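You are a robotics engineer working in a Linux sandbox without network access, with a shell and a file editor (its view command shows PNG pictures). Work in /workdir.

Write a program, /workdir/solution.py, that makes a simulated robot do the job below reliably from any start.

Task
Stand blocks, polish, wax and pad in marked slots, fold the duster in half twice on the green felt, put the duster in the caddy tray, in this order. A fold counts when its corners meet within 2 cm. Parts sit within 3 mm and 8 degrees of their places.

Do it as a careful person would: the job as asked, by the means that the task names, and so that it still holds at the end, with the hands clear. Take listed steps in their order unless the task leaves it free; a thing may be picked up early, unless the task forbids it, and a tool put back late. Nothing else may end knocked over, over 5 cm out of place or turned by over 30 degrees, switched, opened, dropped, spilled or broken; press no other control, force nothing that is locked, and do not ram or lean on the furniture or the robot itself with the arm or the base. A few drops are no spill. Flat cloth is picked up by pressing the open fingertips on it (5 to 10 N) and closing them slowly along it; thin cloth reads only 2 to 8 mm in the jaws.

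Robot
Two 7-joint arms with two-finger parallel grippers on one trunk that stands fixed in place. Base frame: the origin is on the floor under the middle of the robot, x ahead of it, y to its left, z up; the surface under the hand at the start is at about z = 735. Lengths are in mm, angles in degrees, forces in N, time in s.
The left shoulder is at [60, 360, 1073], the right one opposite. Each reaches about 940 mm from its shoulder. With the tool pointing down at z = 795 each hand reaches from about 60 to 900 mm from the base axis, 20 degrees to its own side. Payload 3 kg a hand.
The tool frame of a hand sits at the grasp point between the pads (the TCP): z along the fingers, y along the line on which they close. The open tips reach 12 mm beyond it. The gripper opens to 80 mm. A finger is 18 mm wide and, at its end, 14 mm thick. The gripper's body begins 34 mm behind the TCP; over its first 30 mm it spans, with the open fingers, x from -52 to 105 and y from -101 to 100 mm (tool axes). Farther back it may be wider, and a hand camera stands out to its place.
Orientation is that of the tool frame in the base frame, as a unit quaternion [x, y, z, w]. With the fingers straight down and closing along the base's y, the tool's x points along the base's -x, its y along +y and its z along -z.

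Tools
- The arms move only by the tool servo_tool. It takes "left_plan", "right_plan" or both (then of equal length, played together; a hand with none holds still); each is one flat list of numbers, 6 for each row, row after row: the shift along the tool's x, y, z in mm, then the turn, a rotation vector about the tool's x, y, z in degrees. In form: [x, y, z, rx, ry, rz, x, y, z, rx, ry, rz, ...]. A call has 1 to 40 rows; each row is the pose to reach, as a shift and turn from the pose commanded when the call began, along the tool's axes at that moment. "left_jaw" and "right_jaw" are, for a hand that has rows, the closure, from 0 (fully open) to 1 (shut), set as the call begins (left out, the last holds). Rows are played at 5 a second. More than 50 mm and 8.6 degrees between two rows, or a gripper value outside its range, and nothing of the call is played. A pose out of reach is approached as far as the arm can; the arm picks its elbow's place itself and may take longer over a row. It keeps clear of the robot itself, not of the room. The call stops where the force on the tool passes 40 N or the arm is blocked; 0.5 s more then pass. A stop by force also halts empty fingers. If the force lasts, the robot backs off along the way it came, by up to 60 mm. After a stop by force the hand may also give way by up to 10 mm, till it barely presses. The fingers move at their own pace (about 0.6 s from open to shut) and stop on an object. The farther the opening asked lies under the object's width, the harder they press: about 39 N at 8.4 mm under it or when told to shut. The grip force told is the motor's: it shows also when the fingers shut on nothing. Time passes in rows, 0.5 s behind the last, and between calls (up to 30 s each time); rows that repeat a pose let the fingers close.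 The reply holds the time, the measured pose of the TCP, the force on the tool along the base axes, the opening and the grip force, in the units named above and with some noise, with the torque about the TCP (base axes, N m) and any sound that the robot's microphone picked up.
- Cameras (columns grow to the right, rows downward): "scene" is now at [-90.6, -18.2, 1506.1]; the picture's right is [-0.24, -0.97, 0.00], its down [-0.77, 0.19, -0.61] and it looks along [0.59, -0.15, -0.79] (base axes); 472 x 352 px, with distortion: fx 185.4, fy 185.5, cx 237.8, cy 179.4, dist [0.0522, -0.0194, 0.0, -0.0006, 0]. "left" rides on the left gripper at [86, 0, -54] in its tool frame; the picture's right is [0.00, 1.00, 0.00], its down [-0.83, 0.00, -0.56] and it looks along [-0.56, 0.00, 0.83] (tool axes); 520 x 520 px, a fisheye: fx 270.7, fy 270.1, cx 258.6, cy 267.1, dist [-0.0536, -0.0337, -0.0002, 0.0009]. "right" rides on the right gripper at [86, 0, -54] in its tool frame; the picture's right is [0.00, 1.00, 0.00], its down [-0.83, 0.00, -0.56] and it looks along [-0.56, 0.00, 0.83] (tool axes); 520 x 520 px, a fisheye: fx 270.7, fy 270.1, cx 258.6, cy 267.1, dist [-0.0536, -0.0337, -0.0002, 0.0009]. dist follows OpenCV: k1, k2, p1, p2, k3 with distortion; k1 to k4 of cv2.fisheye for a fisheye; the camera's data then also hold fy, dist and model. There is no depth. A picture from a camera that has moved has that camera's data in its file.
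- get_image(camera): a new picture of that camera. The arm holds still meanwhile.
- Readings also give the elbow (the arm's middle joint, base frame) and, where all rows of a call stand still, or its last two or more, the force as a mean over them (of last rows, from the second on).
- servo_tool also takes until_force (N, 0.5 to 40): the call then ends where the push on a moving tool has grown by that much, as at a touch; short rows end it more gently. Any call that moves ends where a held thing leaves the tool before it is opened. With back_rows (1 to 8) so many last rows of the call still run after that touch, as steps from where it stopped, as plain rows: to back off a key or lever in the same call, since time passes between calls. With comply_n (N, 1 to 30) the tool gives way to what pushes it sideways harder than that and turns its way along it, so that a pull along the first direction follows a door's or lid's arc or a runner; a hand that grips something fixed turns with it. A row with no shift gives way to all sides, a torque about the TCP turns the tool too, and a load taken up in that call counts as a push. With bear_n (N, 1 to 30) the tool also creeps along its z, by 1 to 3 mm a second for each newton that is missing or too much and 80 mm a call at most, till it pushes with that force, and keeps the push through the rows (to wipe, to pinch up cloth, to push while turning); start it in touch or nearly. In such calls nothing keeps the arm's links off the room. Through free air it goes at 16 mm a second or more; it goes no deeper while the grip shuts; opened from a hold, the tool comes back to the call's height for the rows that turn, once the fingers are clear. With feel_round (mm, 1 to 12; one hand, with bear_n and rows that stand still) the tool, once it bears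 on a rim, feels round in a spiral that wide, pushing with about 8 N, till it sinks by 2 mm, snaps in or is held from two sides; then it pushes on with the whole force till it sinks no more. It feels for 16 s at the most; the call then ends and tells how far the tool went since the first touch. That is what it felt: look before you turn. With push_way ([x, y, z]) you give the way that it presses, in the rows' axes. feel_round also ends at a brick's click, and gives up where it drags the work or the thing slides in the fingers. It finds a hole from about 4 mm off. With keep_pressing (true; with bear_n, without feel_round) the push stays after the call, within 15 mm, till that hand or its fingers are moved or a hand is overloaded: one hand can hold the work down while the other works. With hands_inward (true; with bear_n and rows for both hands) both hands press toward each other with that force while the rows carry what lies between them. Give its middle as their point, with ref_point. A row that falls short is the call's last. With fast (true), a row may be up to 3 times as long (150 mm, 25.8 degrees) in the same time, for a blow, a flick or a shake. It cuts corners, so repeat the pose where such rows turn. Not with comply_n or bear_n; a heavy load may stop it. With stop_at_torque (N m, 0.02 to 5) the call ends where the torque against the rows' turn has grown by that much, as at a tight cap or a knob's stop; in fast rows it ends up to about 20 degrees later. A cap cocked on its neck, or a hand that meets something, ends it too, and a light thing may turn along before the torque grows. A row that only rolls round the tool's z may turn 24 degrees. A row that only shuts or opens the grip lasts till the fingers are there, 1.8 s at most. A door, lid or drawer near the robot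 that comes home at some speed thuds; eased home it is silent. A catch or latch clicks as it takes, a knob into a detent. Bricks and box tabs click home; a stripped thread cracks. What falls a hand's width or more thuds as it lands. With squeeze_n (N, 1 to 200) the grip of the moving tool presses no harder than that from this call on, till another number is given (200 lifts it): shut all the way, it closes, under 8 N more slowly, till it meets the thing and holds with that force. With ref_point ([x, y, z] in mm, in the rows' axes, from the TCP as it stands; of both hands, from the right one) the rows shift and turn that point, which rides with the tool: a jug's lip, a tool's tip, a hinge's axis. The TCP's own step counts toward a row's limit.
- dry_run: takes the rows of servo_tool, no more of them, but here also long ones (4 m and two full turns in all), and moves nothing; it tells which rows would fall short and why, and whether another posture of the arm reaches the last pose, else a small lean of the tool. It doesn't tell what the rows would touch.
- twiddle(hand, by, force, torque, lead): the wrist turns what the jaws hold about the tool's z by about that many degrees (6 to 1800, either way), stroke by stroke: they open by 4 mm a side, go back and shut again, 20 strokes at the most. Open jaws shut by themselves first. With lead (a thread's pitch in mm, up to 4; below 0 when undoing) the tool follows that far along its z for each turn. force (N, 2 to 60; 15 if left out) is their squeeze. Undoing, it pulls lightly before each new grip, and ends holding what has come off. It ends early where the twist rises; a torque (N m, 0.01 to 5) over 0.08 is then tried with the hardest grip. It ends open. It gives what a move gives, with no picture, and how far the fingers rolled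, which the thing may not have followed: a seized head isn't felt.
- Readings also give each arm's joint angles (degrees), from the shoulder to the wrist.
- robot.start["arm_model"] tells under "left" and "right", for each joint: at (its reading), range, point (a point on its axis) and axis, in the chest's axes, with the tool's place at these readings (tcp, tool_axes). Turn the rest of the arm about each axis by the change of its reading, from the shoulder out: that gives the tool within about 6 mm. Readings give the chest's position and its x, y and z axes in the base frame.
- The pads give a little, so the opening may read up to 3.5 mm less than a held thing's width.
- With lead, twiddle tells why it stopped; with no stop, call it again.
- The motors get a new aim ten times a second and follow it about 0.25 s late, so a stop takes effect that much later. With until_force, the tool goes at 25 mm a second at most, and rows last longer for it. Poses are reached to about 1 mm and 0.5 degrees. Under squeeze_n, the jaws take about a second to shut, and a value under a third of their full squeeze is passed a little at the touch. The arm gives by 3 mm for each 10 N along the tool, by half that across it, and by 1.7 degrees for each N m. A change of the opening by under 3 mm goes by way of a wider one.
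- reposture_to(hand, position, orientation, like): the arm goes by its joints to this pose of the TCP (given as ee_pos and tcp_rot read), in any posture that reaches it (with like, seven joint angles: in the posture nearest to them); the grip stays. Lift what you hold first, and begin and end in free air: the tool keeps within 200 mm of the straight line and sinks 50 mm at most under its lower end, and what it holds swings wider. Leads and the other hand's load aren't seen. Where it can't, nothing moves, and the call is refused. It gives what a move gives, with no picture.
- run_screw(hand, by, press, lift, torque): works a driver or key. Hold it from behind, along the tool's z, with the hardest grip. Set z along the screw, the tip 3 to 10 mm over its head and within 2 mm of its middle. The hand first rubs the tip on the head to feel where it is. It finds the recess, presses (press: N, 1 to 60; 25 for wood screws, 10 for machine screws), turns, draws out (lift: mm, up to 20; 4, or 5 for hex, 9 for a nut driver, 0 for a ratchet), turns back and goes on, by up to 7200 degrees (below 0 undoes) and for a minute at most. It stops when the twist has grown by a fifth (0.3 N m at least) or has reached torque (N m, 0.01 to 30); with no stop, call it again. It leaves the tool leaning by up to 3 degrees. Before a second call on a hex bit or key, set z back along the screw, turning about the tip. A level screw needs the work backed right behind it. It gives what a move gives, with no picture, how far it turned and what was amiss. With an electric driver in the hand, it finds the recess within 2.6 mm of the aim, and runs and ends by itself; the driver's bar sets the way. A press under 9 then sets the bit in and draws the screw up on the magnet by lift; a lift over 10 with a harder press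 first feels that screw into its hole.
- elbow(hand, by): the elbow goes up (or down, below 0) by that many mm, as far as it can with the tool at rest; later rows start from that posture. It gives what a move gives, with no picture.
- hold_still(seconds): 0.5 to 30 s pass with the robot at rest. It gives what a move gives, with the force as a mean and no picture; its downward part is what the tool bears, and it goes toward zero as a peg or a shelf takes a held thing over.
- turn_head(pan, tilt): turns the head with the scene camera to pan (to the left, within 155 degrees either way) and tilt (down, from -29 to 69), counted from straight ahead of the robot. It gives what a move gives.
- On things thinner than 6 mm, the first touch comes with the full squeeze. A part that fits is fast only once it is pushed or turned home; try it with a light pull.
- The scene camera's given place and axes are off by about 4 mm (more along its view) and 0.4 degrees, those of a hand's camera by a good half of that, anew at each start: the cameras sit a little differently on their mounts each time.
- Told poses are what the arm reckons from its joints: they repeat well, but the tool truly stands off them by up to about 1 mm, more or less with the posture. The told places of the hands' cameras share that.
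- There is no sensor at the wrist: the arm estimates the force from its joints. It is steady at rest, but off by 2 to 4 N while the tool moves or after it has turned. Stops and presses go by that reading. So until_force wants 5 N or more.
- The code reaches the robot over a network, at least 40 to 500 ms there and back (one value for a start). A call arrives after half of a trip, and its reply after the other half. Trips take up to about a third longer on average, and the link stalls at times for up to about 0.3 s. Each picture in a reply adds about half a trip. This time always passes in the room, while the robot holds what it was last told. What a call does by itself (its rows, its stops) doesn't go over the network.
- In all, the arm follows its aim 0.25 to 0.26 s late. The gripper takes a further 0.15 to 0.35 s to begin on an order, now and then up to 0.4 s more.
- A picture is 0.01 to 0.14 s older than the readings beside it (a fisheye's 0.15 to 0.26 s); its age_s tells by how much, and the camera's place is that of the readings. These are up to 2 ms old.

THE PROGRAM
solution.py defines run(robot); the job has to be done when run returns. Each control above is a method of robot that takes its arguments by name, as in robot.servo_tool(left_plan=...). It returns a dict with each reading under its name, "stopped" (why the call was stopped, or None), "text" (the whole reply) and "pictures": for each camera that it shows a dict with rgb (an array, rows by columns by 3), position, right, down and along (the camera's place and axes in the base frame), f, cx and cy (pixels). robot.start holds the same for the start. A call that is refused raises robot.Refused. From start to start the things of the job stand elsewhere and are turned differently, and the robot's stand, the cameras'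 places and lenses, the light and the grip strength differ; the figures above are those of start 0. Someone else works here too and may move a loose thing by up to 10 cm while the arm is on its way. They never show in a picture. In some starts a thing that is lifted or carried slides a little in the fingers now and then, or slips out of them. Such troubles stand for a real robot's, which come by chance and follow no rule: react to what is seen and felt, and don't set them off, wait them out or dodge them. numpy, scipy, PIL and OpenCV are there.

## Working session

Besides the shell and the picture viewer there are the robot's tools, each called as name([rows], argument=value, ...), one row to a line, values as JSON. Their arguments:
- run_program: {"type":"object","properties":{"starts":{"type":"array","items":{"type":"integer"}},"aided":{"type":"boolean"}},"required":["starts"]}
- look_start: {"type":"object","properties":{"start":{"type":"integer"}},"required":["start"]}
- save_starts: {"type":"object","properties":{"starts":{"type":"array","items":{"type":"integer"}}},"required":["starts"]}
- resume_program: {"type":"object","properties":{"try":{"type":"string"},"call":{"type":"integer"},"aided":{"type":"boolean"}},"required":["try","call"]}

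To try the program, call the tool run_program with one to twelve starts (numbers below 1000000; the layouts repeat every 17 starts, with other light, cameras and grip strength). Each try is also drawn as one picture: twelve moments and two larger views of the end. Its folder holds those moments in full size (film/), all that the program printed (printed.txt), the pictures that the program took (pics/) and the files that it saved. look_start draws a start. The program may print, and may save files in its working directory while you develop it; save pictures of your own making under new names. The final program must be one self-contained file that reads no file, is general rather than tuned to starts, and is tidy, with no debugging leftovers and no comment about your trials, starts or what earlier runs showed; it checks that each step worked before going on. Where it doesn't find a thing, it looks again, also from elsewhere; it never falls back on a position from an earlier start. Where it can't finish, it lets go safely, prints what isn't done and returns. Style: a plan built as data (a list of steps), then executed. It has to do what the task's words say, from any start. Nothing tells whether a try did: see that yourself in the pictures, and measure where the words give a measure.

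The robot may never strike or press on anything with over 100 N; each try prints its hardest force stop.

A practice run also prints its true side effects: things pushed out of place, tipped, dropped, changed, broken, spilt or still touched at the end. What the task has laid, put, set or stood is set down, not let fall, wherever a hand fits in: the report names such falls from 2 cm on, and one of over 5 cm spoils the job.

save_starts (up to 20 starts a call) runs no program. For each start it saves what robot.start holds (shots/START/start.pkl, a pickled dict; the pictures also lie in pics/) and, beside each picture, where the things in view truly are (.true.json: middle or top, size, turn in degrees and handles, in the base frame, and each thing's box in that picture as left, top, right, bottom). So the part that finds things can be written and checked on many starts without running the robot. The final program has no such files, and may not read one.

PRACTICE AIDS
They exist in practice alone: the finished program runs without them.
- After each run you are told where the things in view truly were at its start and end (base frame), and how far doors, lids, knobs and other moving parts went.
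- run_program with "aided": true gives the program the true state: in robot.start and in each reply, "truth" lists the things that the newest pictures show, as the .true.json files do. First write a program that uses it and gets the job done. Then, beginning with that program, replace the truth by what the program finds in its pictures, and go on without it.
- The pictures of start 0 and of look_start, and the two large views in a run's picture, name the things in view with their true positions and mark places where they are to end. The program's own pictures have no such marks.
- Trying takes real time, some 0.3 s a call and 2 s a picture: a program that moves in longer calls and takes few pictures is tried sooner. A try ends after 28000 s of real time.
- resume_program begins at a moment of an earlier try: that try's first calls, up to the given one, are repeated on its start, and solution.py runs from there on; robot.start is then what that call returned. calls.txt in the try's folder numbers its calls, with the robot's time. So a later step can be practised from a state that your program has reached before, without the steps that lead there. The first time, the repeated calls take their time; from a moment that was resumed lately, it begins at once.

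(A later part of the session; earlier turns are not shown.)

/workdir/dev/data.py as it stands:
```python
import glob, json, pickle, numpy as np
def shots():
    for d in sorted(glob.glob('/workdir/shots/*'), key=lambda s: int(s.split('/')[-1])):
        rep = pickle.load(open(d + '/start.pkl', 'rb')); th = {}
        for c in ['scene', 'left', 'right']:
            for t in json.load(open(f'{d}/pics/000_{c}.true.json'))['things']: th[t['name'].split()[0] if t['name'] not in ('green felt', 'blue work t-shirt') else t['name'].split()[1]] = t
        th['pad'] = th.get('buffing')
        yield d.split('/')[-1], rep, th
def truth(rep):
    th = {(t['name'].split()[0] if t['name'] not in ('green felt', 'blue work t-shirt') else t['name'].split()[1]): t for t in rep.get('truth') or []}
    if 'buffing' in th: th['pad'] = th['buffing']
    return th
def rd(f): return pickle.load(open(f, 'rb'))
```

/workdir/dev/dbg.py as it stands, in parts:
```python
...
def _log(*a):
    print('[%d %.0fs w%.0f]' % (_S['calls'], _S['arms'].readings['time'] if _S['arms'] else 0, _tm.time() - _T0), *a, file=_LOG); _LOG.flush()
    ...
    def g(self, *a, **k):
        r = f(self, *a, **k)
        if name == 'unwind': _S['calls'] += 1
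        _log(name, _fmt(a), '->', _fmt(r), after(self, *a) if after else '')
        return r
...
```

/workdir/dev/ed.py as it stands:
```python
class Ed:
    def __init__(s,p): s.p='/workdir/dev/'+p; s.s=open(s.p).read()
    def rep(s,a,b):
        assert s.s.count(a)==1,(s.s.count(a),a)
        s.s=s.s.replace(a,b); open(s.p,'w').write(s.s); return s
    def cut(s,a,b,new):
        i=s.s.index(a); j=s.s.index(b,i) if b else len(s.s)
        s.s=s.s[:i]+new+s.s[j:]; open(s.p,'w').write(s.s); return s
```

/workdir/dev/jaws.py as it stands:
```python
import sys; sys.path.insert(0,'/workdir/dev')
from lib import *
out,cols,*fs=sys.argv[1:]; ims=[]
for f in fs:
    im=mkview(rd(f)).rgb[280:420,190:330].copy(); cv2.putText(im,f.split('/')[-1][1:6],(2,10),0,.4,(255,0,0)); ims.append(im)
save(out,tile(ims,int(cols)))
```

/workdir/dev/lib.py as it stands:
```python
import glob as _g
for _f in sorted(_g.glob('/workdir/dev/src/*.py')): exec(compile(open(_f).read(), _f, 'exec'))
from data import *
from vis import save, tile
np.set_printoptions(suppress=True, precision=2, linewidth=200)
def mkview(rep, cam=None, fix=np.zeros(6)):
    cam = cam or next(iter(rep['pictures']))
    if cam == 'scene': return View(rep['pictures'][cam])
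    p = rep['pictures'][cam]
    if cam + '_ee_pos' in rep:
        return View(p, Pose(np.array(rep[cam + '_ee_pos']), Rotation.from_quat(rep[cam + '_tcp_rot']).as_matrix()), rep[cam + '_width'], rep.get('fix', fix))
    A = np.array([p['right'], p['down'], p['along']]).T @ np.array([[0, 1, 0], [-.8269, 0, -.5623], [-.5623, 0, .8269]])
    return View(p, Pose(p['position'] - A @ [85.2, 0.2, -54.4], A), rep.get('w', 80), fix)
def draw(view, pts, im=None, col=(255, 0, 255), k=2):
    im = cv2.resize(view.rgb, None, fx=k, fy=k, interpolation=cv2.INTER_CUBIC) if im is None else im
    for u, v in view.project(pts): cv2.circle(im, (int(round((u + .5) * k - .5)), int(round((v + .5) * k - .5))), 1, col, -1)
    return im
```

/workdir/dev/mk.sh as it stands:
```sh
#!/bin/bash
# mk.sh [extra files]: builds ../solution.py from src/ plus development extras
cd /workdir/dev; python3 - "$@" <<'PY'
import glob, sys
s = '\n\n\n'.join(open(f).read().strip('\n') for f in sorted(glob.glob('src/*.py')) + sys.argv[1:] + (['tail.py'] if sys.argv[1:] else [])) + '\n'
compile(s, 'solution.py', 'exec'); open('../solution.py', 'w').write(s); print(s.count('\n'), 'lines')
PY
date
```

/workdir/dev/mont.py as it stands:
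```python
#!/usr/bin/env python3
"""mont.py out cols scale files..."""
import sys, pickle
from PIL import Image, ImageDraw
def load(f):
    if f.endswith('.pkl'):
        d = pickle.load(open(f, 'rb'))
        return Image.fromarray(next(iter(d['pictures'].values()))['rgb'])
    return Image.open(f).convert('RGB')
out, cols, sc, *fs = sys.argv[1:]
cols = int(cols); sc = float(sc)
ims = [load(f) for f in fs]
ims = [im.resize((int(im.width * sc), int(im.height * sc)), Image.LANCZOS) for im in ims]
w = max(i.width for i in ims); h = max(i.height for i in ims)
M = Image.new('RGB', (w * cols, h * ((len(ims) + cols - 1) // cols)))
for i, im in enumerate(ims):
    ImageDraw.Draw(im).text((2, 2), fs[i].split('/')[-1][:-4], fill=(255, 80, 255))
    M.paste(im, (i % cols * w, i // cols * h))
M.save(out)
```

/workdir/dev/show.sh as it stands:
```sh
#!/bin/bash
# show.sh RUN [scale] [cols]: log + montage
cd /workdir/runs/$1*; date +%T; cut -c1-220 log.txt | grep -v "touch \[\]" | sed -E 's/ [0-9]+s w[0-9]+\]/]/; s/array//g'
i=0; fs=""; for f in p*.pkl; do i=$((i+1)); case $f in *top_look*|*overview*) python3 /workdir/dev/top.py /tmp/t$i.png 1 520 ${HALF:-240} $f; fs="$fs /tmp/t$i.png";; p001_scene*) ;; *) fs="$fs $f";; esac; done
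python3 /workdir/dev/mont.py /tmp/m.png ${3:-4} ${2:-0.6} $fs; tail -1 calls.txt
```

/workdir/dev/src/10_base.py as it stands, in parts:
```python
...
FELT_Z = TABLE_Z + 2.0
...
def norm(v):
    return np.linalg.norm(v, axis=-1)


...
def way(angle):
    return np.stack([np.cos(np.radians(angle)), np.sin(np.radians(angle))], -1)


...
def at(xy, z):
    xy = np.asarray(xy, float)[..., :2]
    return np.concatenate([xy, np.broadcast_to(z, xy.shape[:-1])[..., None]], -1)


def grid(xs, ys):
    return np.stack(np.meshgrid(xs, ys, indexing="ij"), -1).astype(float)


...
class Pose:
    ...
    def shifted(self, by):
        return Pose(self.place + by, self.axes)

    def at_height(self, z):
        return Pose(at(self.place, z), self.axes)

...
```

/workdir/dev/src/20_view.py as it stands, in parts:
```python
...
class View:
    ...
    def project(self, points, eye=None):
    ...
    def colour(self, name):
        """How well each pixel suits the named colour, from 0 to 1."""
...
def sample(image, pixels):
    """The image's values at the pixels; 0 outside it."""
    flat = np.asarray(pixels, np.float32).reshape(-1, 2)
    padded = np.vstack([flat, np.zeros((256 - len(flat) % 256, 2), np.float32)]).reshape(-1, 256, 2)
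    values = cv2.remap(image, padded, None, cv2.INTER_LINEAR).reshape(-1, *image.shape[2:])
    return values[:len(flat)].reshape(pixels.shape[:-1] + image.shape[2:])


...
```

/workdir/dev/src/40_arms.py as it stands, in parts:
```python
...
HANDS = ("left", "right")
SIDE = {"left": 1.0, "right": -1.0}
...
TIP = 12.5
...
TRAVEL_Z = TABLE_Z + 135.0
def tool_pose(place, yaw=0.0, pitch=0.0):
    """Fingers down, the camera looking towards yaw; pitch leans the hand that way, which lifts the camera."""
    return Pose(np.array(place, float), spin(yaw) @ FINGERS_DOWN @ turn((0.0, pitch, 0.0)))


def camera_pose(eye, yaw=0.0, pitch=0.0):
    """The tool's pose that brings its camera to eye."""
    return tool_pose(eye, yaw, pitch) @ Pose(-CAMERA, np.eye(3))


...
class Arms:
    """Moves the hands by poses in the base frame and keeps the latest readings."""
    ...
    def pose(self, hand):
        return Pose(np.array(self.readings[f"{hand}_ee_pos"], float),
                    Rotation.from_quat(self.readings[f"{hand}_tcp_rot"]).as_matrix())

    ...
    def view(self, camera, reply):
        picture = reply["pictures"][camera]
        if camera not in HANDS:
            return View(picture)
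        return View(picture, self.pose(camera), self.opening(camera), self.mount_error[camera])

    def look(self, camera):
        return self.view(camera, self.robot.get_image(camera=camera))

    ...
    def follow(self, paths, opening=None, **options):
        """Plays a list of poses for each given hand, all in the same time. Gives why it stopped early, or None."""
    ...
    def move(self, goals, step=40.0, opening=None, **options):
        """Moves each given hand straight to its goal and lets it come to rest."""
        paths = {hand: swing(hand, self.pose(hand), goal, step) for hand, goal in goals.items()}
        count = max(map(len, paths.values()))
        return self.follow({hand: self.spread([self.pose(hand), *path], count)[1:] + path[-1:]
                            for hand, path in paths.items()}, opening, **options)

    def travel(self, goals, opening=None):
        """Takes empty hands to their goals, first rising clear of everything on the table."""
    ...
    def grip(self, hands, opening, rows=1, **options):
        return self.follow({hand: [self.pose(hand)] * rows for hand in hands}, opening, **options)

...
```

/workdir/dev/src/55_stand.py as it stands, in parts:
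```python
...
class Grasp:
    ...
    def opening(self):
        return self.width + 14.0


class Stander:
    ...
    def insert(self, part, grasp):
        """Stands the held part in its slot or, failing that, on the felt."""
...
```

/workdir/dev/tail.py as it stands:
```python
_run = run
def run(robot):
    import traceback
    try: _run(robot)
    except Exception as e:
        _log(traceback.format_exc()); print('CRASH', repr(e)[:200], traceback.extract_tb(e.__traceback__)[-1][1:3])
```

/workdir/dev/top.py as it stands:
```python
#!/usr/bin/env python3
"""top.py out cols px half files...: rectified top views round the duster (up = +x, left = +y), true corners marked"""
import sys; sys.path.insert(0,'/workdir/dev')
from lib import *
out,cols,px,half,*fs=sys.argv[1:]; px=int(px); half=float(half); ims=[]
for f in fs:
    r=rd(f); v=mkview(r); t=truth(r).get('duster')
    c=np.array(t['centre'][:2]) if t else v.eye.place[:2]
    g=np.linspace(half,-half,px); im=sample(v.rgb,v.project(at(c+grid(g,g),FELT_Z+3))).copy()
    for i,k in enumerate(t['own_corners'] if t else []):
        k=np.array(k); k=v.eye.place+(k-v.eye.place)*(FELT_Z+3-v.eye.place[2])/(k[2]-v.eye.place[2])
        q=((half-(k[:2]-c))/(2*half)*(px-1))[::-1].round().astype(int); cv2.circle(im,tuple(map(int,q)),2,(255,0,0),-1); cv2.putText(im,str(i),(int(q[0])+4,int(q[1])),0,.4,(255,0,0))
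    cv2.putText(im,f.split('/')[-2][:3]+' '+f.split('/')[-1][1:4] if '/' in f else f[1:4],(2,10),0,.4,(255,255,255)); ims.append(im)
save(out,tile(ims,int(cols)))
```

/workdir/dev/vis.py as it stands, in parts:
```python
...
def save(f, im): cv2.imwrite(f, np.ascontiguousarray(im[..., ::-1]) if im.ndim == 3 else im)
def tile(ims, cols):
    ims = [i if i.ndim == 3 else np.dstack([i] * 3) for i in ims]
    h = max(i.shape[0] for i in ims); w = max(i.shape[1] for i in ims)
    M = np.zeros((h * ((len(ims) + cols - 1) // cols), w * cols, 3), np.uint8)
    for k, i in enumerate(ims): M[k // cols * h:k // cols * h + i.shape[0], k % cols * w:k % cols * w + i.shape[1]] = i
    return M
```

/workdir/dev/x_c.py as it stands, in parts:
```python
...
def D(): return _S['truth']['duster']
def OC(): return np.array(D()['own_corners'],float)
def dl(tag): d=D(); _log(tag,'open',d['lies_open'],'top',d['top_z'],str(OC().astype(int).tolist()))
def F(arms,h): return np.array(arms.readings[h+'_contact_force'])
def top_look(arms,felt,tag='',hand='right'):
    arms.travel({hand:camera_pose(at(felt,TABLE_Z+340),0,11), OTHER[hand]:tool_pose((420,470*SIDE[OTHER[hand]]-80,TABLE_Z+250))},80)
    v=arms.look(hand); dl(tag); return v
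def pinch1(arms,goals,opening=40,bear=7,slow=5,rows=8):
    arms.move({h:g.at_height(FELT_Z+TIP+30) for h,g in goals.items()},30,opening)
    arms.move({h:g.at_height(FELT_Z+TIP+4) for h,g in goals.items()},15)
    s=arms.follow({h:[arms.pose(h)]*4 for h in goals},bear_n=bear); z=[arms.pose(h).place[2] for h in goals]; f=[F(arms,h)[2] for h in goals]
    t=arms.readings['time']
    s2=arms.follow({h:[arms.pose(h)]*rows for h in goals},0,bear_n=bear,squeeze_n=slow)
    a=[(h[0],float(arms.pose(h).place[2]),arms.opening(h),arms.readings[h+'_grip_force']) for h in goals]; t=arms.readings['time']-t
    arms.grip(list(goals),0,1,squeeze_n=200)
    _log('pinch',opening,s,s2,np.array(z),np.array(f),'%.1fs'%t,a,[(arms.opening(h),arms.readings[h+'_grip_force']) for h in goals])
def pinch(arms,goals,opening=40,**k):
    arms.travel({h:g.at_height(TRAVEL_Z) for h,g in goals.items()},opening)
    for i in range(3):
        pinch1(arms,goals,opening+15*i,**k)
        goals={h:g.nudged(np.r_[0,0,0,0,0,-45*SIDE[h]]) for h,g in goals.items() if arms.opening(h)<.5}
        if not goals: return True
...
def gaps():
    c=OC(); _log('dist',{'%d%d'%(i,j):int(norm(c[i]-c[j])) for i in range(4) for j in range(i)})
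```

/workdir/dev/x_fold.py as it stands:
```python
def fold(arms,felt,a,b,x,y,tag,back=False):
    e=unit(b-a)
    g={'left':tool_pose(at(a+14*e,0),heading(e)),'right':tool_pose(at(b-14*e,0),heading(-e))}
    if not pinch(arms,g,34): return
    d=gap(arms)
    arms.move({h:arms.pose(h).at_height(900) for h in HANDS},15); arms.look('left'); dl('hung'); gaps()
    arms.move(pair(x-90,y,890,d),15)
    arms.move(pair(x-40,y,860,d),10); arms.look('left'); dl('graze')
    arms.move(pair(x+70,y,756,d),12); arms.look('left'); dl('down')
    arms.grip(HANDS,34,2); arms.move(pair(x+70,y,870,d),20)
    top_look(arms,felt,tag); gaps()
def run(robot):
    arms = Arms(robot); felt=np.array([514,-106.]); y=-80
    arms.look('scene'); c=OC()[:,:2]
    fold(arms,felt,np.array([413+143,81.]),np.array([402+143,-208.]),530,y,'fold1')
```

```bash
/workdir/dev/show.sh 024 0.7 4; cd /workdir/runs/024*; python3 ../../dev/jaws.py /tmp/m.png 8 p*_run.pkl
```

```text
23:33:57
[8] A 3.0s  1.8/37  1.8/37 |  1.8/37  1.8/37 | up  1.8/36  1.8/37
[20] B 6.2s  0.0/16  2.0/20 |  0.0/16  2.0/19 |  0.0/17  2.0/20 | up  0.0/17  2.0/20
[31] C 4.3s  1.6/19  2.0/19 |  1.6/19  2.0/19 | up  1.6/19  2.0/19
[45] D 8.5s 23.8/ 1 24.2/ 2 | 14.2/ 1 12.4/ 2 |  5.6/ 0  4.6/ 0 |  1.6/38  1.8/37 |  1.6/37  1.8/37 | up  1.6/36  1.8/37
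[56] A 6.8s  2.0/11  7.6/31 |  2.0/11  7.6/32 | up  2.0/11  2.0/11
[68] B 8.1s  2.2/ 6  2.2/ 8 |  1.6/37  1.8/37 |  1.6/37  1.8/37 | up  1.6/36  1.8/37
[79] C 3.5s  2.0/19  2.0/18 |  2.0/19  2.0/18 | up  2.0/19  2.0/18
[93] D 9.2s 22.6/ 0 23.4/ 0 | 12.0/ 0 13.6/ 1 |  5.6/ 0  5.0/ 0 |  1.6/37  2.0/36 |  1.6/37  2.0/37 | up  1.6/37  2.0/37
[104] A 6.7s  2.8/ 4  1.8/37 |  2.8/ 4  1.8/37 | up  1.8/37  1.8/37
[116] B 6.3s  2.2/ 9  2.2/ 9 |  1.8/37  1.8/37 |  1.8/37  1.8/37 | up  1.8/38  1.8/37
[127] C 4.0s  3.0/20  1.8/19 |  3.0/20  1.8/19 | up  2.0/18  1.8/20
[141] D 10.0s 25.2/ 4 22.0/ 2 | 11.6/ 2 12.8/ 1 |  6.0/ 0  6.2/ 0 |  2.0/36  1.8/34 |  2.0/36  1.8/35 | up  2.0/36  1.8/35
[148] end open 0.76 top 762.0 [[645, -234, 738], [416, -169, 740], [476, 116, 736], [651, 45, 751]]
410 803.7 s get_image
```

View /tmp/m.png

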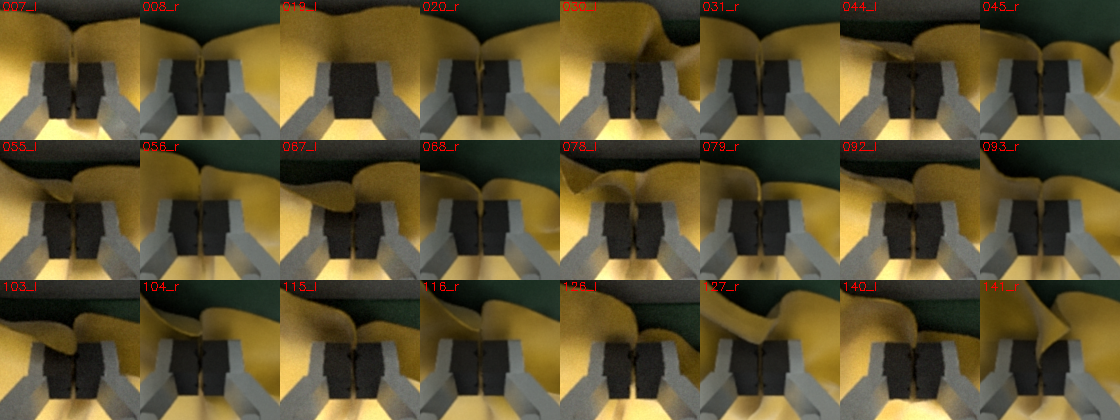

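```bash
cd /workdir/dev; python3 - <<'E'
from ed import Ed
Ed('x_c.py').cut("def pinch1(","def pinch(",'''def pinch1(arms,goals,opening=40,bear=7):
    still=lambda n,o=None,**k: arms.follow({h:[arms.pose(h)]*n for h in goals},o,**k)
    arms.move({h:g.at_height(FELT_Z+TIP+30) for h,g in goals.items()},30,opening,squeeze_n=200)
    arms.move({h:g.at_height(FELT_Z+TIP+5) for h,g in goals.items()},15)
    still(4,bear_n=bear); z=[arms.pose(h).place[2] for h in goals]; f=[F(arms,h)[2] for h in goals]
    for w in np.linspace(opening,5,int(opening/11)+1)[1:]: still(1,w,bear_n=bear)
    still(2,0,bear_n=bear)
    _log('pinch',opening,np.array(z),np.array(f),[(arms.pose(h).place-goals[h].place,arms.opening(h),arms.readings[h+'_grip_force']) for h in goals])
''')
Ed('x_fold.py').rep("    arms.move({h:arms.pose(h).at_height(900) for h in HANDS},15);","    if arms.move({h:arms.pose(h).at_height(900) for h in HANDS},15): return\n   ")
E
./mk.sh dbg.py x_c.py x_fold.py
```

```text
1541 lines
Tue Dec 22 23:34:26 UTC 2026
```

resume_program(try="022_start1", call=262, aided=true)

```text
start 1: the program ran to its end; ended at 583 s after 20 calls; force stops 0; side effects: none; picture: runs/025_start1/film.png
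truly, at the start (base frame, mm): purple sanding block middle [453.0, 259.0, 765.0], turned 79.0 degrees; red sanding block middle [464.0, 142.0, 765.0], turned 8.0 degrees; orange sanding block middle [413.0, -77.0, 767.0], turned -95.0 degrees; green sanding block middle [396.0, 45.0, 767.0], turned -146.0 degrees; blue sanding block middle [422.0, -21.0, 767.0], turned 113.0 degrees; polish bottle middle [375.0, 228.0, 782.0], turned 15.0 degrees; wax tin middle [539.0, 147.0, 762.0], turned 169.0 degrees; buffing pad middle [395.0, 139.0, 773.0], turned -69.0 degrees; duster middle [753.0, 128.0, 753.0], its own corners [[717.0, 229.0, 738.0], [801.0, 218.0, 747.0], [753.0, 29.0, 736.0], [654.0, 111.0, 736.0]], 25% lying open; green felt top [514.0, -106.0, 737.0], turned 90.0 degrees; caddy tray top [626.0, -436.0, 741.0], turned -90.0 degrees; finishing caddy middle [542.0, -436.0, 752.0], turned -90.0 degrees
truly, at the end (base frame, mm): purple sanding block middle [392.0, -342.0, 773.0], turned 90.0 degrees; red sanding block middle [392.0, -389.0, 773.0], turned -90.0 degrees; orange sanding block middle [392.0, -436.0, 773.0], turned -90.0 degrees; green sanding block middle [392.0, -483.0, 773.0], turned -90.0 degrees; blue sanding block middle [392.0, -530.0, 773.0], turned 90.0 degrees; polish bottle middle [471.0, -358.0, 790.0], turned 12.0 degrees; wax tin middle [471.0, -436.0, 770.0], turned 169.0 degrees; buffing pad middle [472.0, -514.0, 781.0], turned -77.0 degrees; duster middle [531.0, -80.0, 742.0], its own corners [[470.0, -233.0, 741.0], [468.0, -220.0, 744.0], [472.0, 68.0, 741.0], [487.0, 45.0, 738.0]], 46% lying open; green felt top [514.0, -106.0, 737.0], turned 90.0 degrees; caddy tray top [626.0, -436.0, 741.0], turned -90.0 degrees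; finishing caddy middle [542.0, -436.0, 752.0], turned -90.0 degrees
```

```bash
/workdir/dev/show.sh 025 0.7 4
```

```text
23:36:45
[9] pinch 34 [750.5 750.7] [7.2 2. ] [(([  0.8,  -0.2, 750.7]), 7.8, 23.2), (([  0.2,   0.2, 750.5]), 1.6, 37.0)]
[11] hung open 0.13 top 894.0 [[534, -207, 753], [533, -197, 753], [570, 89, 768], [568, 71, 747]]
[11] dist {'10': 10, '20': 298, '21': 288, '30': 280, '31': 270, '32': 27}
[14] graze open 0.22 top 857.0 [[439, -217, 739], [437, -216, 738], [467, 71, 738], [473, 55, 737]]
[16] down open 0.46 top 756.0 [[470, -233, 740], [468, -220, 743], [477, 69, 746], [488, 45, 737]]
[20] fold1 open 0.46 top 757.0 [[470, -233, 741], [468, -220, 744], [472, 68, 741], [487, 45, 738]]
[20] dist {'10': 13, '20': 301, '21': 288, '30': 278, '31': 265, '32': 27}
282 582.5 s get_image
```

View /tmp/m.png

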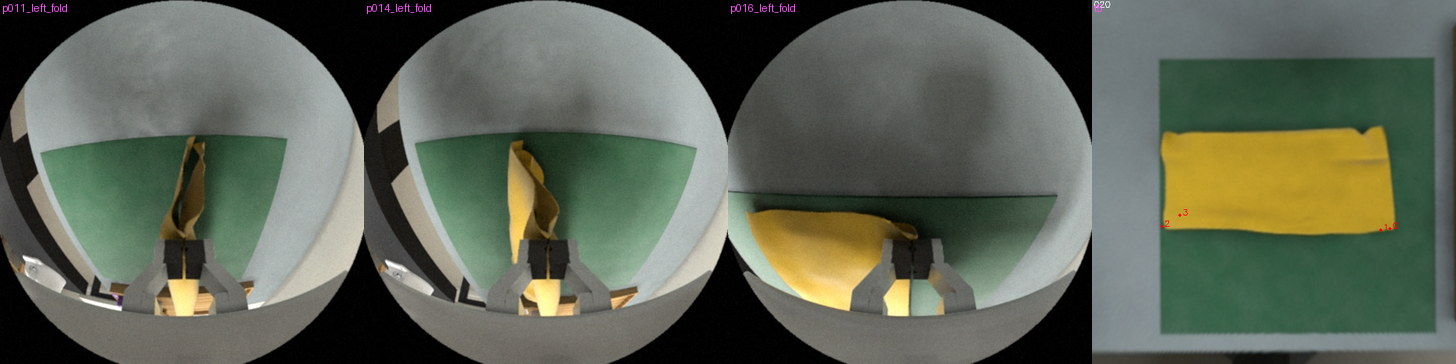

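```bash
cd /workdir/dev; cat > zoom.py <<'E'
"""zoom.py out cols half corner files: crops round a true corner"""
import sys; sys.path.insert(0,'/workdir/dev')
from lib import *
out,cols,half,k,*fs=sys.argv[1:]; ims=[]; half=float(half)
for f in fs:
    r=rd(f); v=mkview(r); c=np.array(truth(r)['duster']['own_corners'][int(k)],float); p=v.project(c); h=half*270/norm(c-v.eye.place)
    g=np.linspace(-h,h,260); im=sample(v.rgb,p+grid(g,g)[...,::-1]).copy(); cv2.circle(im,(130,130),2,(255,0,0),-1)
    cv2.putText(im,f.split('/')[-2][:3]+f.split('/')[-1][:6],(2,10),0,.4,(255,0,0)); ims.append(im)
save(out,tile(ims,int(cols)))
E
R=../runs; python3 zoom.py /tmp/m.png 4 60 3 $R/013*/p013* $R/014*/p015* $R/020*/p013* $R/020*/p020* $R/022*/p018* $R/023*/p009* $R/023*/p012* $R/021*/p029*
```

```text
(no output)
```

View /tmp/m.png

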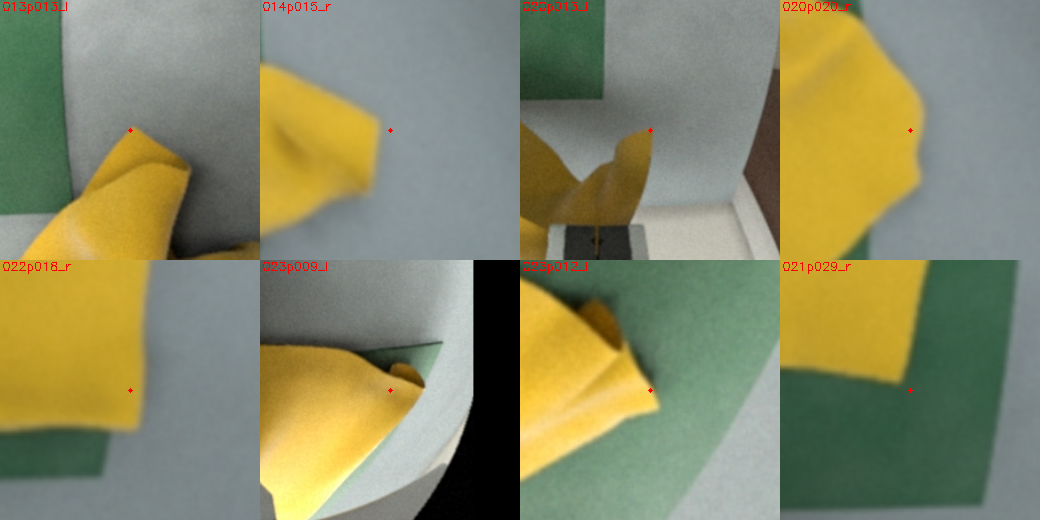

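```bash
cd /workdir/dev; cat >> x_c.py <<'E'
def pr(m,z,d,ax,pitch=0):
    "ax = heading from left hand to right hand"
    return {h:tool_pose(at(np.array(m)-SIDE[h]*d/2*way(ax),z),ax if h=='left' else ax+180,pitch) for h in HANDS}
E
cat > x_e.py <<'E'
def run(robot):
    arms = Arms(robot); felt=np.array([514,-106.]); P=-20; d=110
    g=pr((539,-79),0,d,0,P)
    if not pinch(arms,g,40): return
    _log([arms.readings[h+'_joint angles'] for h in HANDS])
    if arms.move(pr((539,-79),920,d,0,P),15): return
    arms.look('left'); arms.look('right'); dl('hung'); gaps()
    arms.move(pr((450,-79),920,d,-90,P),15); arms.look('scene'); dl('turned')
    arms.move(pr((450,-79),895,d,-90,P),15)
    arms.move(pr((490,-79),860,d,-90,P),10)
    arms.move(pr((600,-79),760,d,-90,P),12); arms.look('left'); dl('down')
    arms.grip(HANDS,34,2); arms.move(pr((600,-79),870,d+60,-90,P),20)
    top_look(arms,felt,'fold2'); gaps()
E
./mk.sh dbg.py x_c.py x_e.py
```

```text
1541 lines
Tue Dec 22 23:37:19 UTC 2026
```

resume_program(try="025_start1", call=282, aided=true)

```text
start 1: the program ran to its end; ended at 649 s after 30 calls; force stops 0; side effects: none; picture: runs/026_start1/film.png
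truly, at the start (base frame, mm): purple sanding block middle [453.0, 259.0, 765.0], turned 79.0 degrees; red sanding block middle [464.0, 142.0, 765.0], turned 8.0 degrees; orange sanding block middle [413.0, -77.0, 767.0], turned -95.0 degrees; green sanding block middle [396.0, 45.0, 767.0], turned -146.0 degrees; blue sanding block middle [422.0, -21.0, 767.0], turned 113.0 degrees; polish bottle middle [375.0, 228.0, 782.0], turned 15.0 degrees; wax tin middle [539.0, 147.0, 762.0], turned 169.0 degrees; buffing pad middle [395.0, 139.0, 773.0], turned -69.0 degrees; duster middle [753.0, 128.0, 753.0], its own corners [[717.0, 229.0, 738.0], [801.0, 218.0, 747.0], [753.0, 29.0, 736.0], [654.0, 111.0, 736.0]], 25% lying open; green felt top [514.0, -106.0, 737.0], turned 90.0 degrees; caddy tray top [626.0, -436.0, 741.0], turned -90.0 degrees; finishing caddy middle [542.0, -436.0, 752.0], turned -90.0 degrees
truly, at the end (base frame, mm): purple sanding block middle [392.0, -342.0, 773.0], turned 90.0 degrees; red sanding block middle [392.0, -389.0, 773.0], turned -90.0 degrees; orange sanding block middle [392.0, -436.0, 773.0], turned -90.0 degrees; green sanding block middle [392.0, -483.0, 773.0], turned -90.0 degrees; blue sanding block middle [392.0, -530.0, 773.0], turned 90.0 degrees; polish bottle middle [471.0, -358.0, 790.0], turned 12.0 degrees; wax tin middle [471.0, -436.0, 770.0], turned 169.0 degrees; buffing pad middle [472.0, -514.0, 781.0], turned -77.0 degrees; duster middle [535.0, -83.0, 747.0], its own corners [[452.0, -44.0, 738.0], [477.0, -22.0, 738.0], [482.0, 1.0, 742.0], [483.0, -77.0, 737.0]], 26% lying open; green felt top [514.0, -106.0, 737.0], turned 90.0 degrees; caddy tray top [626.0, -436.0, 741.0], turned -90.0 degrees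; finishing caddy middle [542.0, -436.0, 752.0], turned -90.0 degrees
```

```bash
HALF=130 /workdir/dev/show.sh 026 0.6 5
```

```text
23:42:37
[8] pinch 40 [753.6 752.5] [5.6 9.8] [(([  2.1,  -0.8, 753.5]), 1.8, 36.7), (([ -1.3,   0.2, 752.9]), 0.0, 28.6)]
[17] pinch 55 [752.8] [8.7] [(([ -1.3,   0.1, 753. ]), 6.2, 4.9)]
[17] [[32.0, 41.2, 12.8, 113.2, -65.6, 23.7, 101.0], [-6.4, 58.6, 42.9, 92.7, -45.0, 68.9, -170.6]]
[20] hung open 0.12 top 918.0 [[510, -113, 746], [487, -109, 777], [467, -77, 771], [523, -46, 742]]
[20] dist {'10': 38, '20': 61, '21': 38, '30': 68, '31': 80, '32': 70}
[22] turned open 0.12 top 921.0 [[417, -61, 748], [417, -30, 780], [458, -7, 774], [480, -75, 742]]
[26] down open 0.25 top 765.0 [[454, -44, 740], [479, -23, 738], [482, 1, 741], [483, -77, 737]]
[30] fold2 open 0.26 top 765.0 [[452, -44, 738], [477, -22, 738], [482, 1, 742], [483, -77, 737]]
[30] dist {'10': 33, '20': 54, '21': 23, '30': 45, '31': 55, '32': 78}
312 648.7 s get_image
```

View /tmp/m.png

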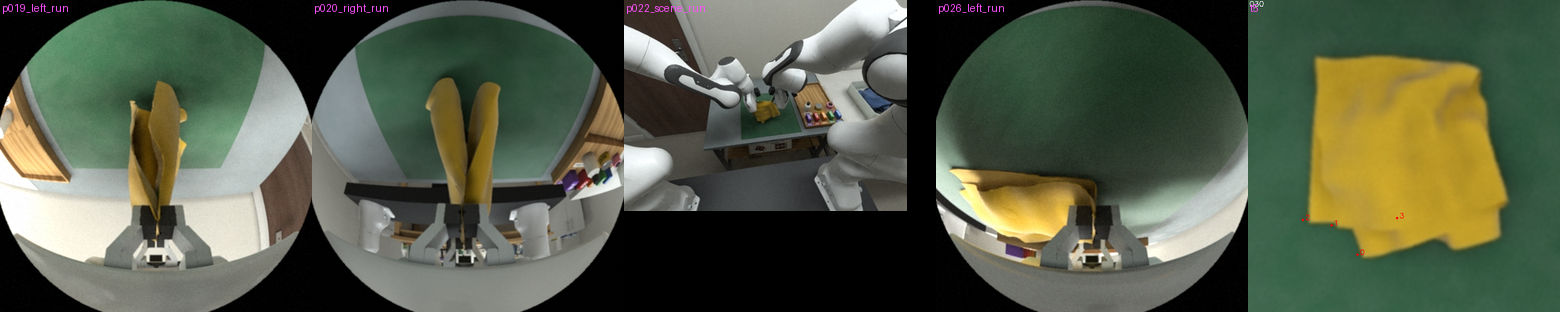

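```bash
cd /workdir/dev
cat >> x_c.py <<'E'
def edge_x(v,y,x0=400):
    xs=np.arange(x0,x0+150,.5); s=sample(v.colour('yellow'),v.project(at(grid(xs,[y-8,y,y+8]),FELT_Z+2))).mean(1)
    return xs[np.argmax(s>.5)]
E
cat > x_e.py <<'E'
def run(robot):
    arms = Arms(robot); felt=np.array([514,-106.]); h='right'
    still=lambda n,o=None,**k: arms.follow({h:[arms.pose(h)]*n},o,**k)
    for y,yaw,inset,w,bear in ((-185,0,0,36,7),(15,0,10,36,16),(-85,90,10,36,7),(-135,90,22,36,12),(-35,0,-4,36,10)):
        arms.travel({h:tool_pose((470,y,TRAVEL_Z),0)},w,); still(2); x=edge_x(arms.view(h,robot.get_image(camera=h)),y)
        g=tool_pose((x+inset,y,0),yaw); arms.move({h:g.at_height(800)})
        pinch1(arms,{h:g},w,bear)
        arms.move({h:g.at_height(FELT_Z+TIP+45)},10)
        arms.move({'left':camera_pose((330,y+130,830),-45,-20)}); arms.look('left'); dl(x)
        arms.move({'left':camera_pose((330,260,900),-45,-20)})
        arms.move({h:g.at_height(FELT_Z+TIP+3)},10); still(2,bear_n=5); still(2,w+10,bear_n=5)
    top_look(arms,felt,'end'); gaps()
E
./mk.sh dbg.py x_c.py x_e.py
```

```text
1543 lines
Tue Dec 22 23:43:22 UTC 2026
```

resume_program(try="025_start1", call=282, aided=true)

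```text
start 1: the program ran to its end; ended at 765 s after 102 calls; force stops 1, the hardest at 44 N; side effects: none; picture: runs/027_start1/film.png
truly, at the start (base frame, mm): purple sanding block middle [453.0, 259.0, 765.0], turned 79.0 degrees; red sanding block middle [464.0, 142.0, 765.0], turned 8.0 degrees; orange sanding block middle [413.0, -77.0, 767.0], turned -95.0 degrees; green sanding block middle [396.0, 45.0, 767.0], turned -146.0 degrees; blue sanding block middle [422.0, -21.0, 767.0], turned 113.0 degrees; polish bottle middle [375.0, 228.0, 782.0], turned 15.0 degrees; wax tin middle [539.0, 147.0, 762.0], turned 169.0 degrees; buffing pad middle [395.0, 139.0, 773.0], turned -69.0 degrees; duster middle [753.0, 128.0, 753.0], its own corners [[717.0, 229.0, 738.0], [801.0, 218.0, 747.0], [753.0, 29.0, 736.0], [654.0, 111.0, 736.0]], 25% lying open; green felt top [514.0, -106.0, 737.0], turned 90.0 degrees; caddy tray top [626.0, -436.0, 741.0], turned -90.0 degrees; finishing caddy middle [542.0, -436.0, 752.0], turned -90.0 degrees
truly, at the end (base frame, mm): purple sanding block middle [392.0, -342.0, 773.0], turned 90.0 degrees; red sanding block middle [392.0, -389.0, 773.0], turned -90.0 degrees; orange sanding block middle [392.0, -436.0, 773.0], turned -90.0 degrees; green sanding block middle [392.0, -483.0, 773.0], turned -90.0 degrees; blue sanding block middle [392.0, -530.0, 773.0], turned 90.0 degrees; polish bottle middle [471.0, -358.0, 790.0], turned 12.0 degrees; wax tin middle [471.0, -436.0, 770.0], turned 169.0 degrees; buffing pad middle [472.0, -514.0, 781.0], turned -77.0 degrees; duster middle [511.0, -75.0, 742.0], its own corners [[457.0, -220.0, 742.0], [419.0, -178.0, 740.0], [432.0,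 34.0, 738.0], [486.0, 39.0, 738.0]], 47% lying open; green felt top [514.0, -106.0, 737.0], turned 90.0 degrees; caddy tray top [626.0, -436.0, 741.0], turned -90.0 degrees; finishing caddy middle [542.0, -436.0, 752.0], turned -90.0 degrees
```

```bash
HALF=180 /workdir/dev/show.sh 027 0.7 3
```

```text
23:49:56
[10] pinch 36 [754.5] [5.8] [(([  0.6,  -0.1, 751.3]), 0.0, 28.8)]
[12]    stop:  ['left hand out of reach, approached as far as the arm can: row 14 (row 14: the arm would meet the other arm; short by 27.0 mm and 2.0 degrees)'] (([399.8, -99.4, 816.8]), 80.0)
[13] 461.5 open 0.46 top 757.0 [[470, -233, 741], [468, -219, 743], [471, 68, 740], [487, 44, 738]]
[14]    stop:  ["left hand out of reach, approached as far as the arm can: row 8 (row 8: the arm would meet the robot's body; short by 3.0 mm and 0.0 degrees)"] (([399. , 187. , 877.6]), 80.0)
[28] pinch 36 [751.6] [16.7] [(([  1.3,   1.1, 751.6]), 2.0, 36.8)]
[31] 477.0 open 0.45 top 790.0 [[463, -224, 742], [453, -197, 741], [458, 31, 757], [489, 41, 738]]
[46] pinch 36 [750.4] [8.7] [(([  1.3,   0.5, 750.7]), 10.8, 24.7)]
[49] 469.0 open 0.46 top 801.0 [[463, -224, 742], [440, -174, 741], [450, 63, 738], [489, 41, 738]]
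[64] pinch 36 [751.1] [6.7] [(([  1. ,  -0.1, 750.8]), 2.0, 36.8)]
[67] 447.5 open 0.45 top 792.0 [[458, -221, 741], [434, -178, 777], [450, 71, 738], [487, 40, 737]]
[82] pinch 36 [750.8] [8.] [(([  1. ,   0.5, 750.8]), 1.6, 36.9)]
[84]    stop: stopped in row 6 (left hand): the force on the tool passed its limit at 44 N (the readings are from after the stop) (hand on the other arm) [] (([401.4,  49.4, 818.6]), 80.0)
[85] 448.5 open 0.47 top 785.0 [[457, -220, 742], [419, -178, 740], [433, 38, 738], [486, 39, 737]]
[91]    stop:  ["left hand out of reach, approached as far as the arm can: row 1 (row 1: the arm would meet the robot's body; short by 28.0 mm and 6.0 degrees)"] (([401.9, 189.3, 880.1]), 80.0) (([461
[93] unwind (right) -> None [-3.8, -22.6, 3.9, 149.5, 1.7, 53.0, -1.4]
[94]    stop:  ["left hand out of reach, approached as far as the arm can: row 1 (row 1: the arm would meet the robot's body; short by 31.0 mm and 0.0 degrees)"] (([401.9, 189.4, 880.1]), 80.0)
[95] unwind (left) -> None [-2.7, -22.5, 2.7, 149.4, 1.3, 53.1, -1.3]
[97] end open 0.47 top 765.0 [[457, -220, 742], [419, -178, 740], [432, 34, 738], [486, 39, 738]]
[97] dist {'10': 56, '20': 255, '21': 212, '30': 260, '31': 227, '32': 54}
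384 765.0 s get_image
```

View /tmp/m.png

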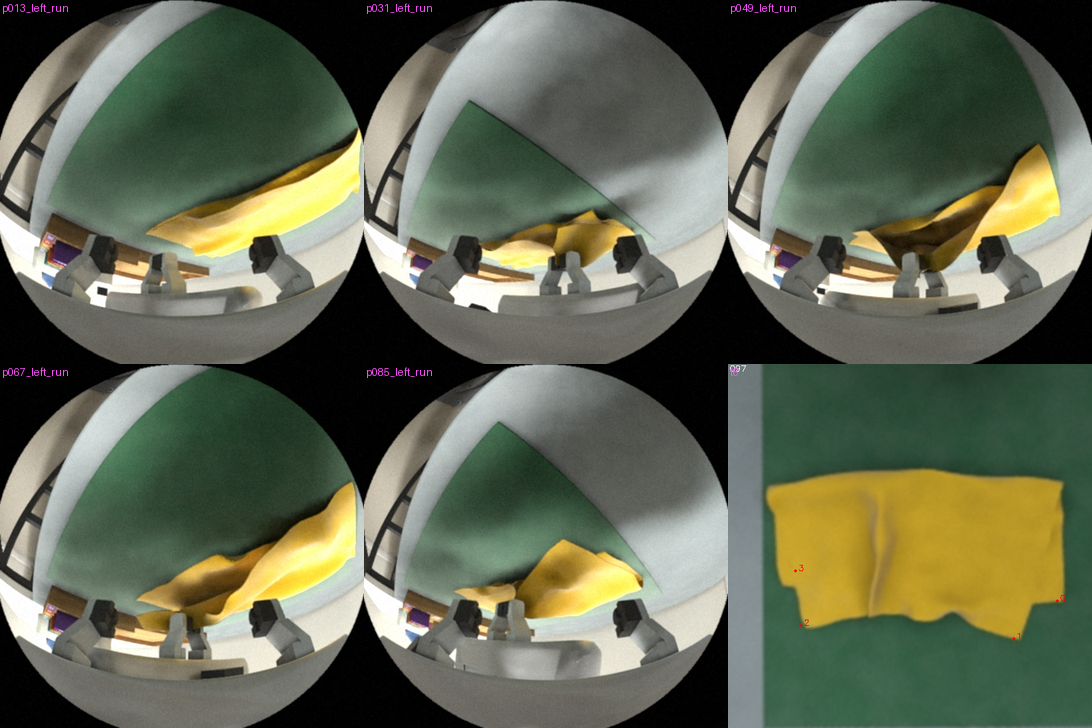

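```bash
cd /workdir/dev; cat >> x_c.py <<'E'
def sweep(arms,h,g,opening,bear,shift):
    "closes in steps while the tool shifts by `shift` in all"
    still=lambda n,o=None,**k: arms.follow({h:[arms.pose(h)]*n},o,**k)
    arms.move({h:g.at_height(FELT_Z+TIP+30)},30,opening,squeeze_n=200)
    arms.move({h:g.at_height(FELT_Z+TIP+4)},15); still(4,bear_n=bear); z=arms.pose(h).place[2]
    for w in [*np.linspace(opening,5,int(opening/11)+1)[1:],0]:
        arms.follow({h:[g.shifted(at(shift,0)*(1-w/opening)).at_height(arms.pose(h).place[2])]*2},w,bear_n=bear)
    _log('sweep',z,arms.pose(h).place,arms.opening(h),arms.readings[h+'_grip_force'])
E
cat > x_e.py <<'E'
def run(robot):
    arms = Arms(robot); felt=np.array([514,-106.]); h='right'
    still=lambda n,o=None,**k: arms.follow({h:[arms.pose(h)]*n},o,**k)
    for y,yaw,inset,w,bear,sh in ((-80,90,15,50,7,25),(-185,90,22,60,7,0),(0,0,14,80,7,0)):
        arms.travel({h:tool_pose((470,y,TRAVEL_Z),0)},w,); still(2); x=edge_x(arms.view(h,robot.get_image(camera=h)),y)
        g=tool_pose((x+inset,y,0),yaw); arms.move({h:g.at_height(800)})
        sweep(arms,h,g,w,bear,np.array([sh,0.])); arms.look(h); g=arms.pose(h)
        arms.move({h:g.at_height(FELT_Z+TIP+35)},10); arms.look(h); dl(x); _log(arms.opening(h))
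        arms.move({h:g.at_height(FELT_Z+TIP+3)},10); still(2,bear_n=5); still(2,w,bear_n=5)
    top_look(arms,felt,'end'); gaps()
E
./mk.sh dbg.py x_c.py x_e.py
```

```text
1549 lines
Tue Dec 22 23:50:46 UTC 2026
```

resume_program(try="025_start1", call=282, aided=true)

```text
start 1: the program ran to its end; ended at 685 s after 63 calls; force stops 0; side effects: none; picture: runs/028_start1/film.png
truly, at the start (base frame, mm): purple sanding block middle [453.0, 259.0, 765.0], turned 79.0 degrees; red sanding block middle [464.0, 142.0, 765.0], turned 8.0 degrees; orange sanding block middle [413.0, -77.0, 767.0], turned -95.0 degrees; green sanding block middle [396.0, 45.0, 767.0], turned -146.0 degrees; blue sanding block middle [422.0, -21.0, 767.0], turned 113.0 degrees; polish bottle middle [375.0, 228.0, 782.0], turned 15.0 degrees; wax tin middle [539.0, 147.0, 762.0], turned 169.0 degrees; buffing pad middle [395.0, 139.0, 773.0], turned -69.0 degrees; duster middle [753.0, 128.0, 753.0], its own corners [[717.0, 229.0, 738.0], [801.0, 218.0, 747.0], [753.0, 29.0, 736.0], [654.0, 111.0, 736.0]], 25% lying open; green felt top [514.0, -106.0, 737.0], turned 90.0 degrees; caddy tray top [626.0, -436.0, 741.0], turned -90.0 degrees; finishing caddy middle [542.0, -436.0, 752.0], turned -90.0 degrees
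truly, at the end (base frame, mm): purple sanding block middle [392.0, -342.0, 773.0], turned 90.0 degrees; red sanding block middle [392.0, -389.0, 773.0], turned -90.0 degrees; orange sanding block middle [392.0, -436.0, 773.0], turned -90.0 degrees; green sanding block middle [392.0, -483.0, 773.0], turned -90.0 degrees; blue sanding block middle [392.0, -530.0, 773.0], turned 90.0 degrees; polish bottle middle [471.0, -358.0, 790.0], turned 12.0 degrees; wax tin middle [471.0, -436.0, 770.0], turned 169.0 degrees; buffing pad middle [472.0, -514.0, 781.0], turned -77.0 degrees; duster middle [521.0, -70.0, 743.0], its own corners [[461.0, -208.0, 742.0], [451.0, -179.0, 743.0], [463.0, 47.0, 738.0], [483.0, 14.0, 738.0]], 44% lying open; green felt top [514.0, -106.0, 737.0], turned 90.0 degrees; caddy tray top [626.0, -436.0, 741.0], turned -90.0 degrees; finishing caddy middle [542.0, -436.0, 752.0], turned -90.0 degrees
```

```bash
HALF=180 /workdir/dev/show.sh 028 0.65 4
```

```text
23:56:23
[11] sweep 750.6 [510.1 -80.  750.8] 2.4 36.8
[14] 470.5 open 0.4 top 795.0 [[466, -205, 739], [469, -190, 741], [471, 45, 738], [487, 22, 738]]
[14] 2.4
[30] sweep 750.8 [ 486.  -184.8  750.7] 3.6 6.7
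[33] 464.5 open 0.41 top 789.0 [[481, -214, 768], [484, -201, 771], [470, 64, 738], [487, 24, 738]]
[33] 3.4
[51] sweep 751.9 [488.4  -0.1 752.1] 2.8 36.9
[54] 474.5 open 0.41 top 799.0 [[461, -208, 741], [450, -177, 743], [467, 25, 759], [482, 9, 756]]
[54] 2.8
[60] end open 0.44 top 766.0 [[461, -208, 742], [451, -179, 743], [463, 47, 738], [483, 14, 738]]
[60] dist {'10': 30, '20': 255, '21': 226, '30': 223, '31': 195, '32': 38}
345 684.1 s get_image
```

View /tmp/m.png

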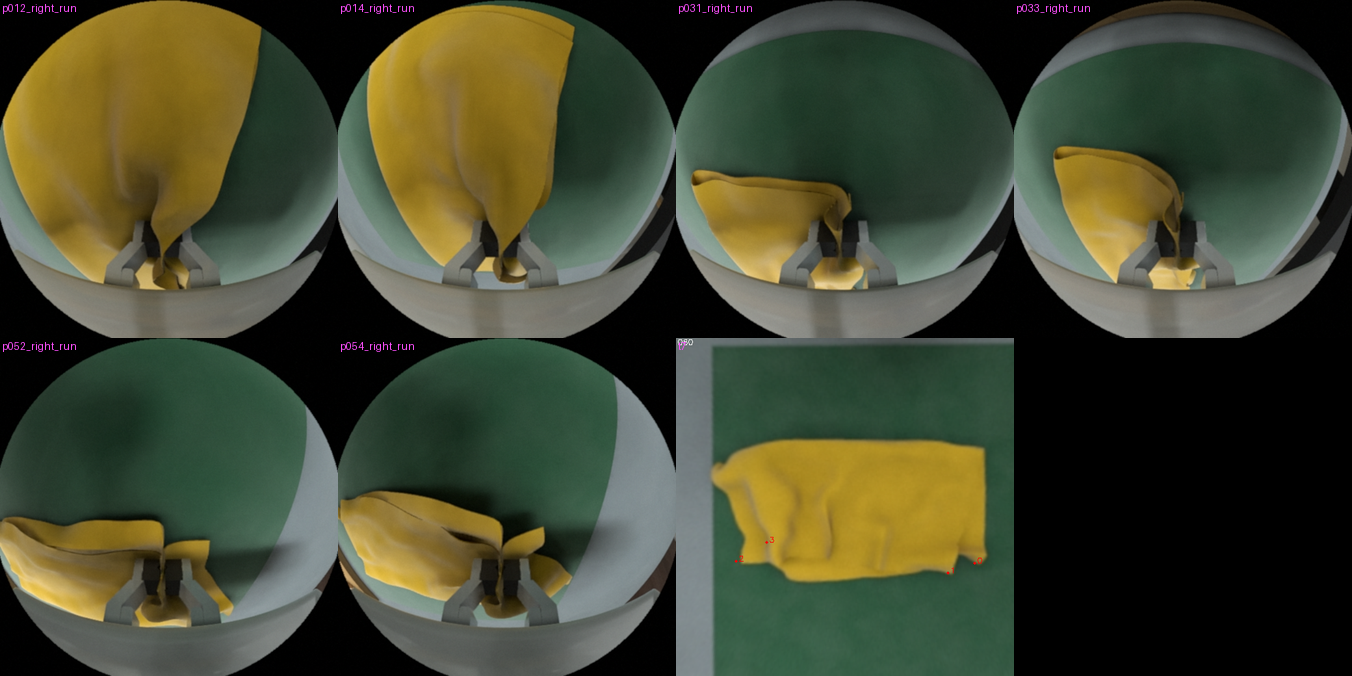

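```bash
cd /workdir/dev
cat > x_e.py <<'E'
def run(robot):
    arms = Arms(robot); felt=np.array([514,-106.]); P=-20; d=112
    g=pr((537,-81),0,d,0,P)
    if not pinch(arms,g,66): return
    if arms.move(pr((537,-81),910,d,0,P),15): return
    arms.look('left'); arms.look('right'); dl('hung'); gaps()
    arms.move(pr((450,-79),910,d,-90,P),15)
    arms.move(pr((450,-79),875,d,-90,P),15)
    arms.move(pr((490,-79),845,d,-90,P),10)
    arms.move(pr((590,-79),760,d,-90,P),12); arms.look('left'); dl('down')
    arms.grip(HANDS,20,2); arms.move(pr((630,-79),780,d,-90,P),8); arms.move(pr((630,-79),870,d+60,-90,P),20)
    top_look(arms,felt,'fold2'); gaps()
E
./mk.sh dbg.py x_c.py x_e.py
```

```text
1551 lines
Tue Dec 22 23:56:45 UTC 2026
```

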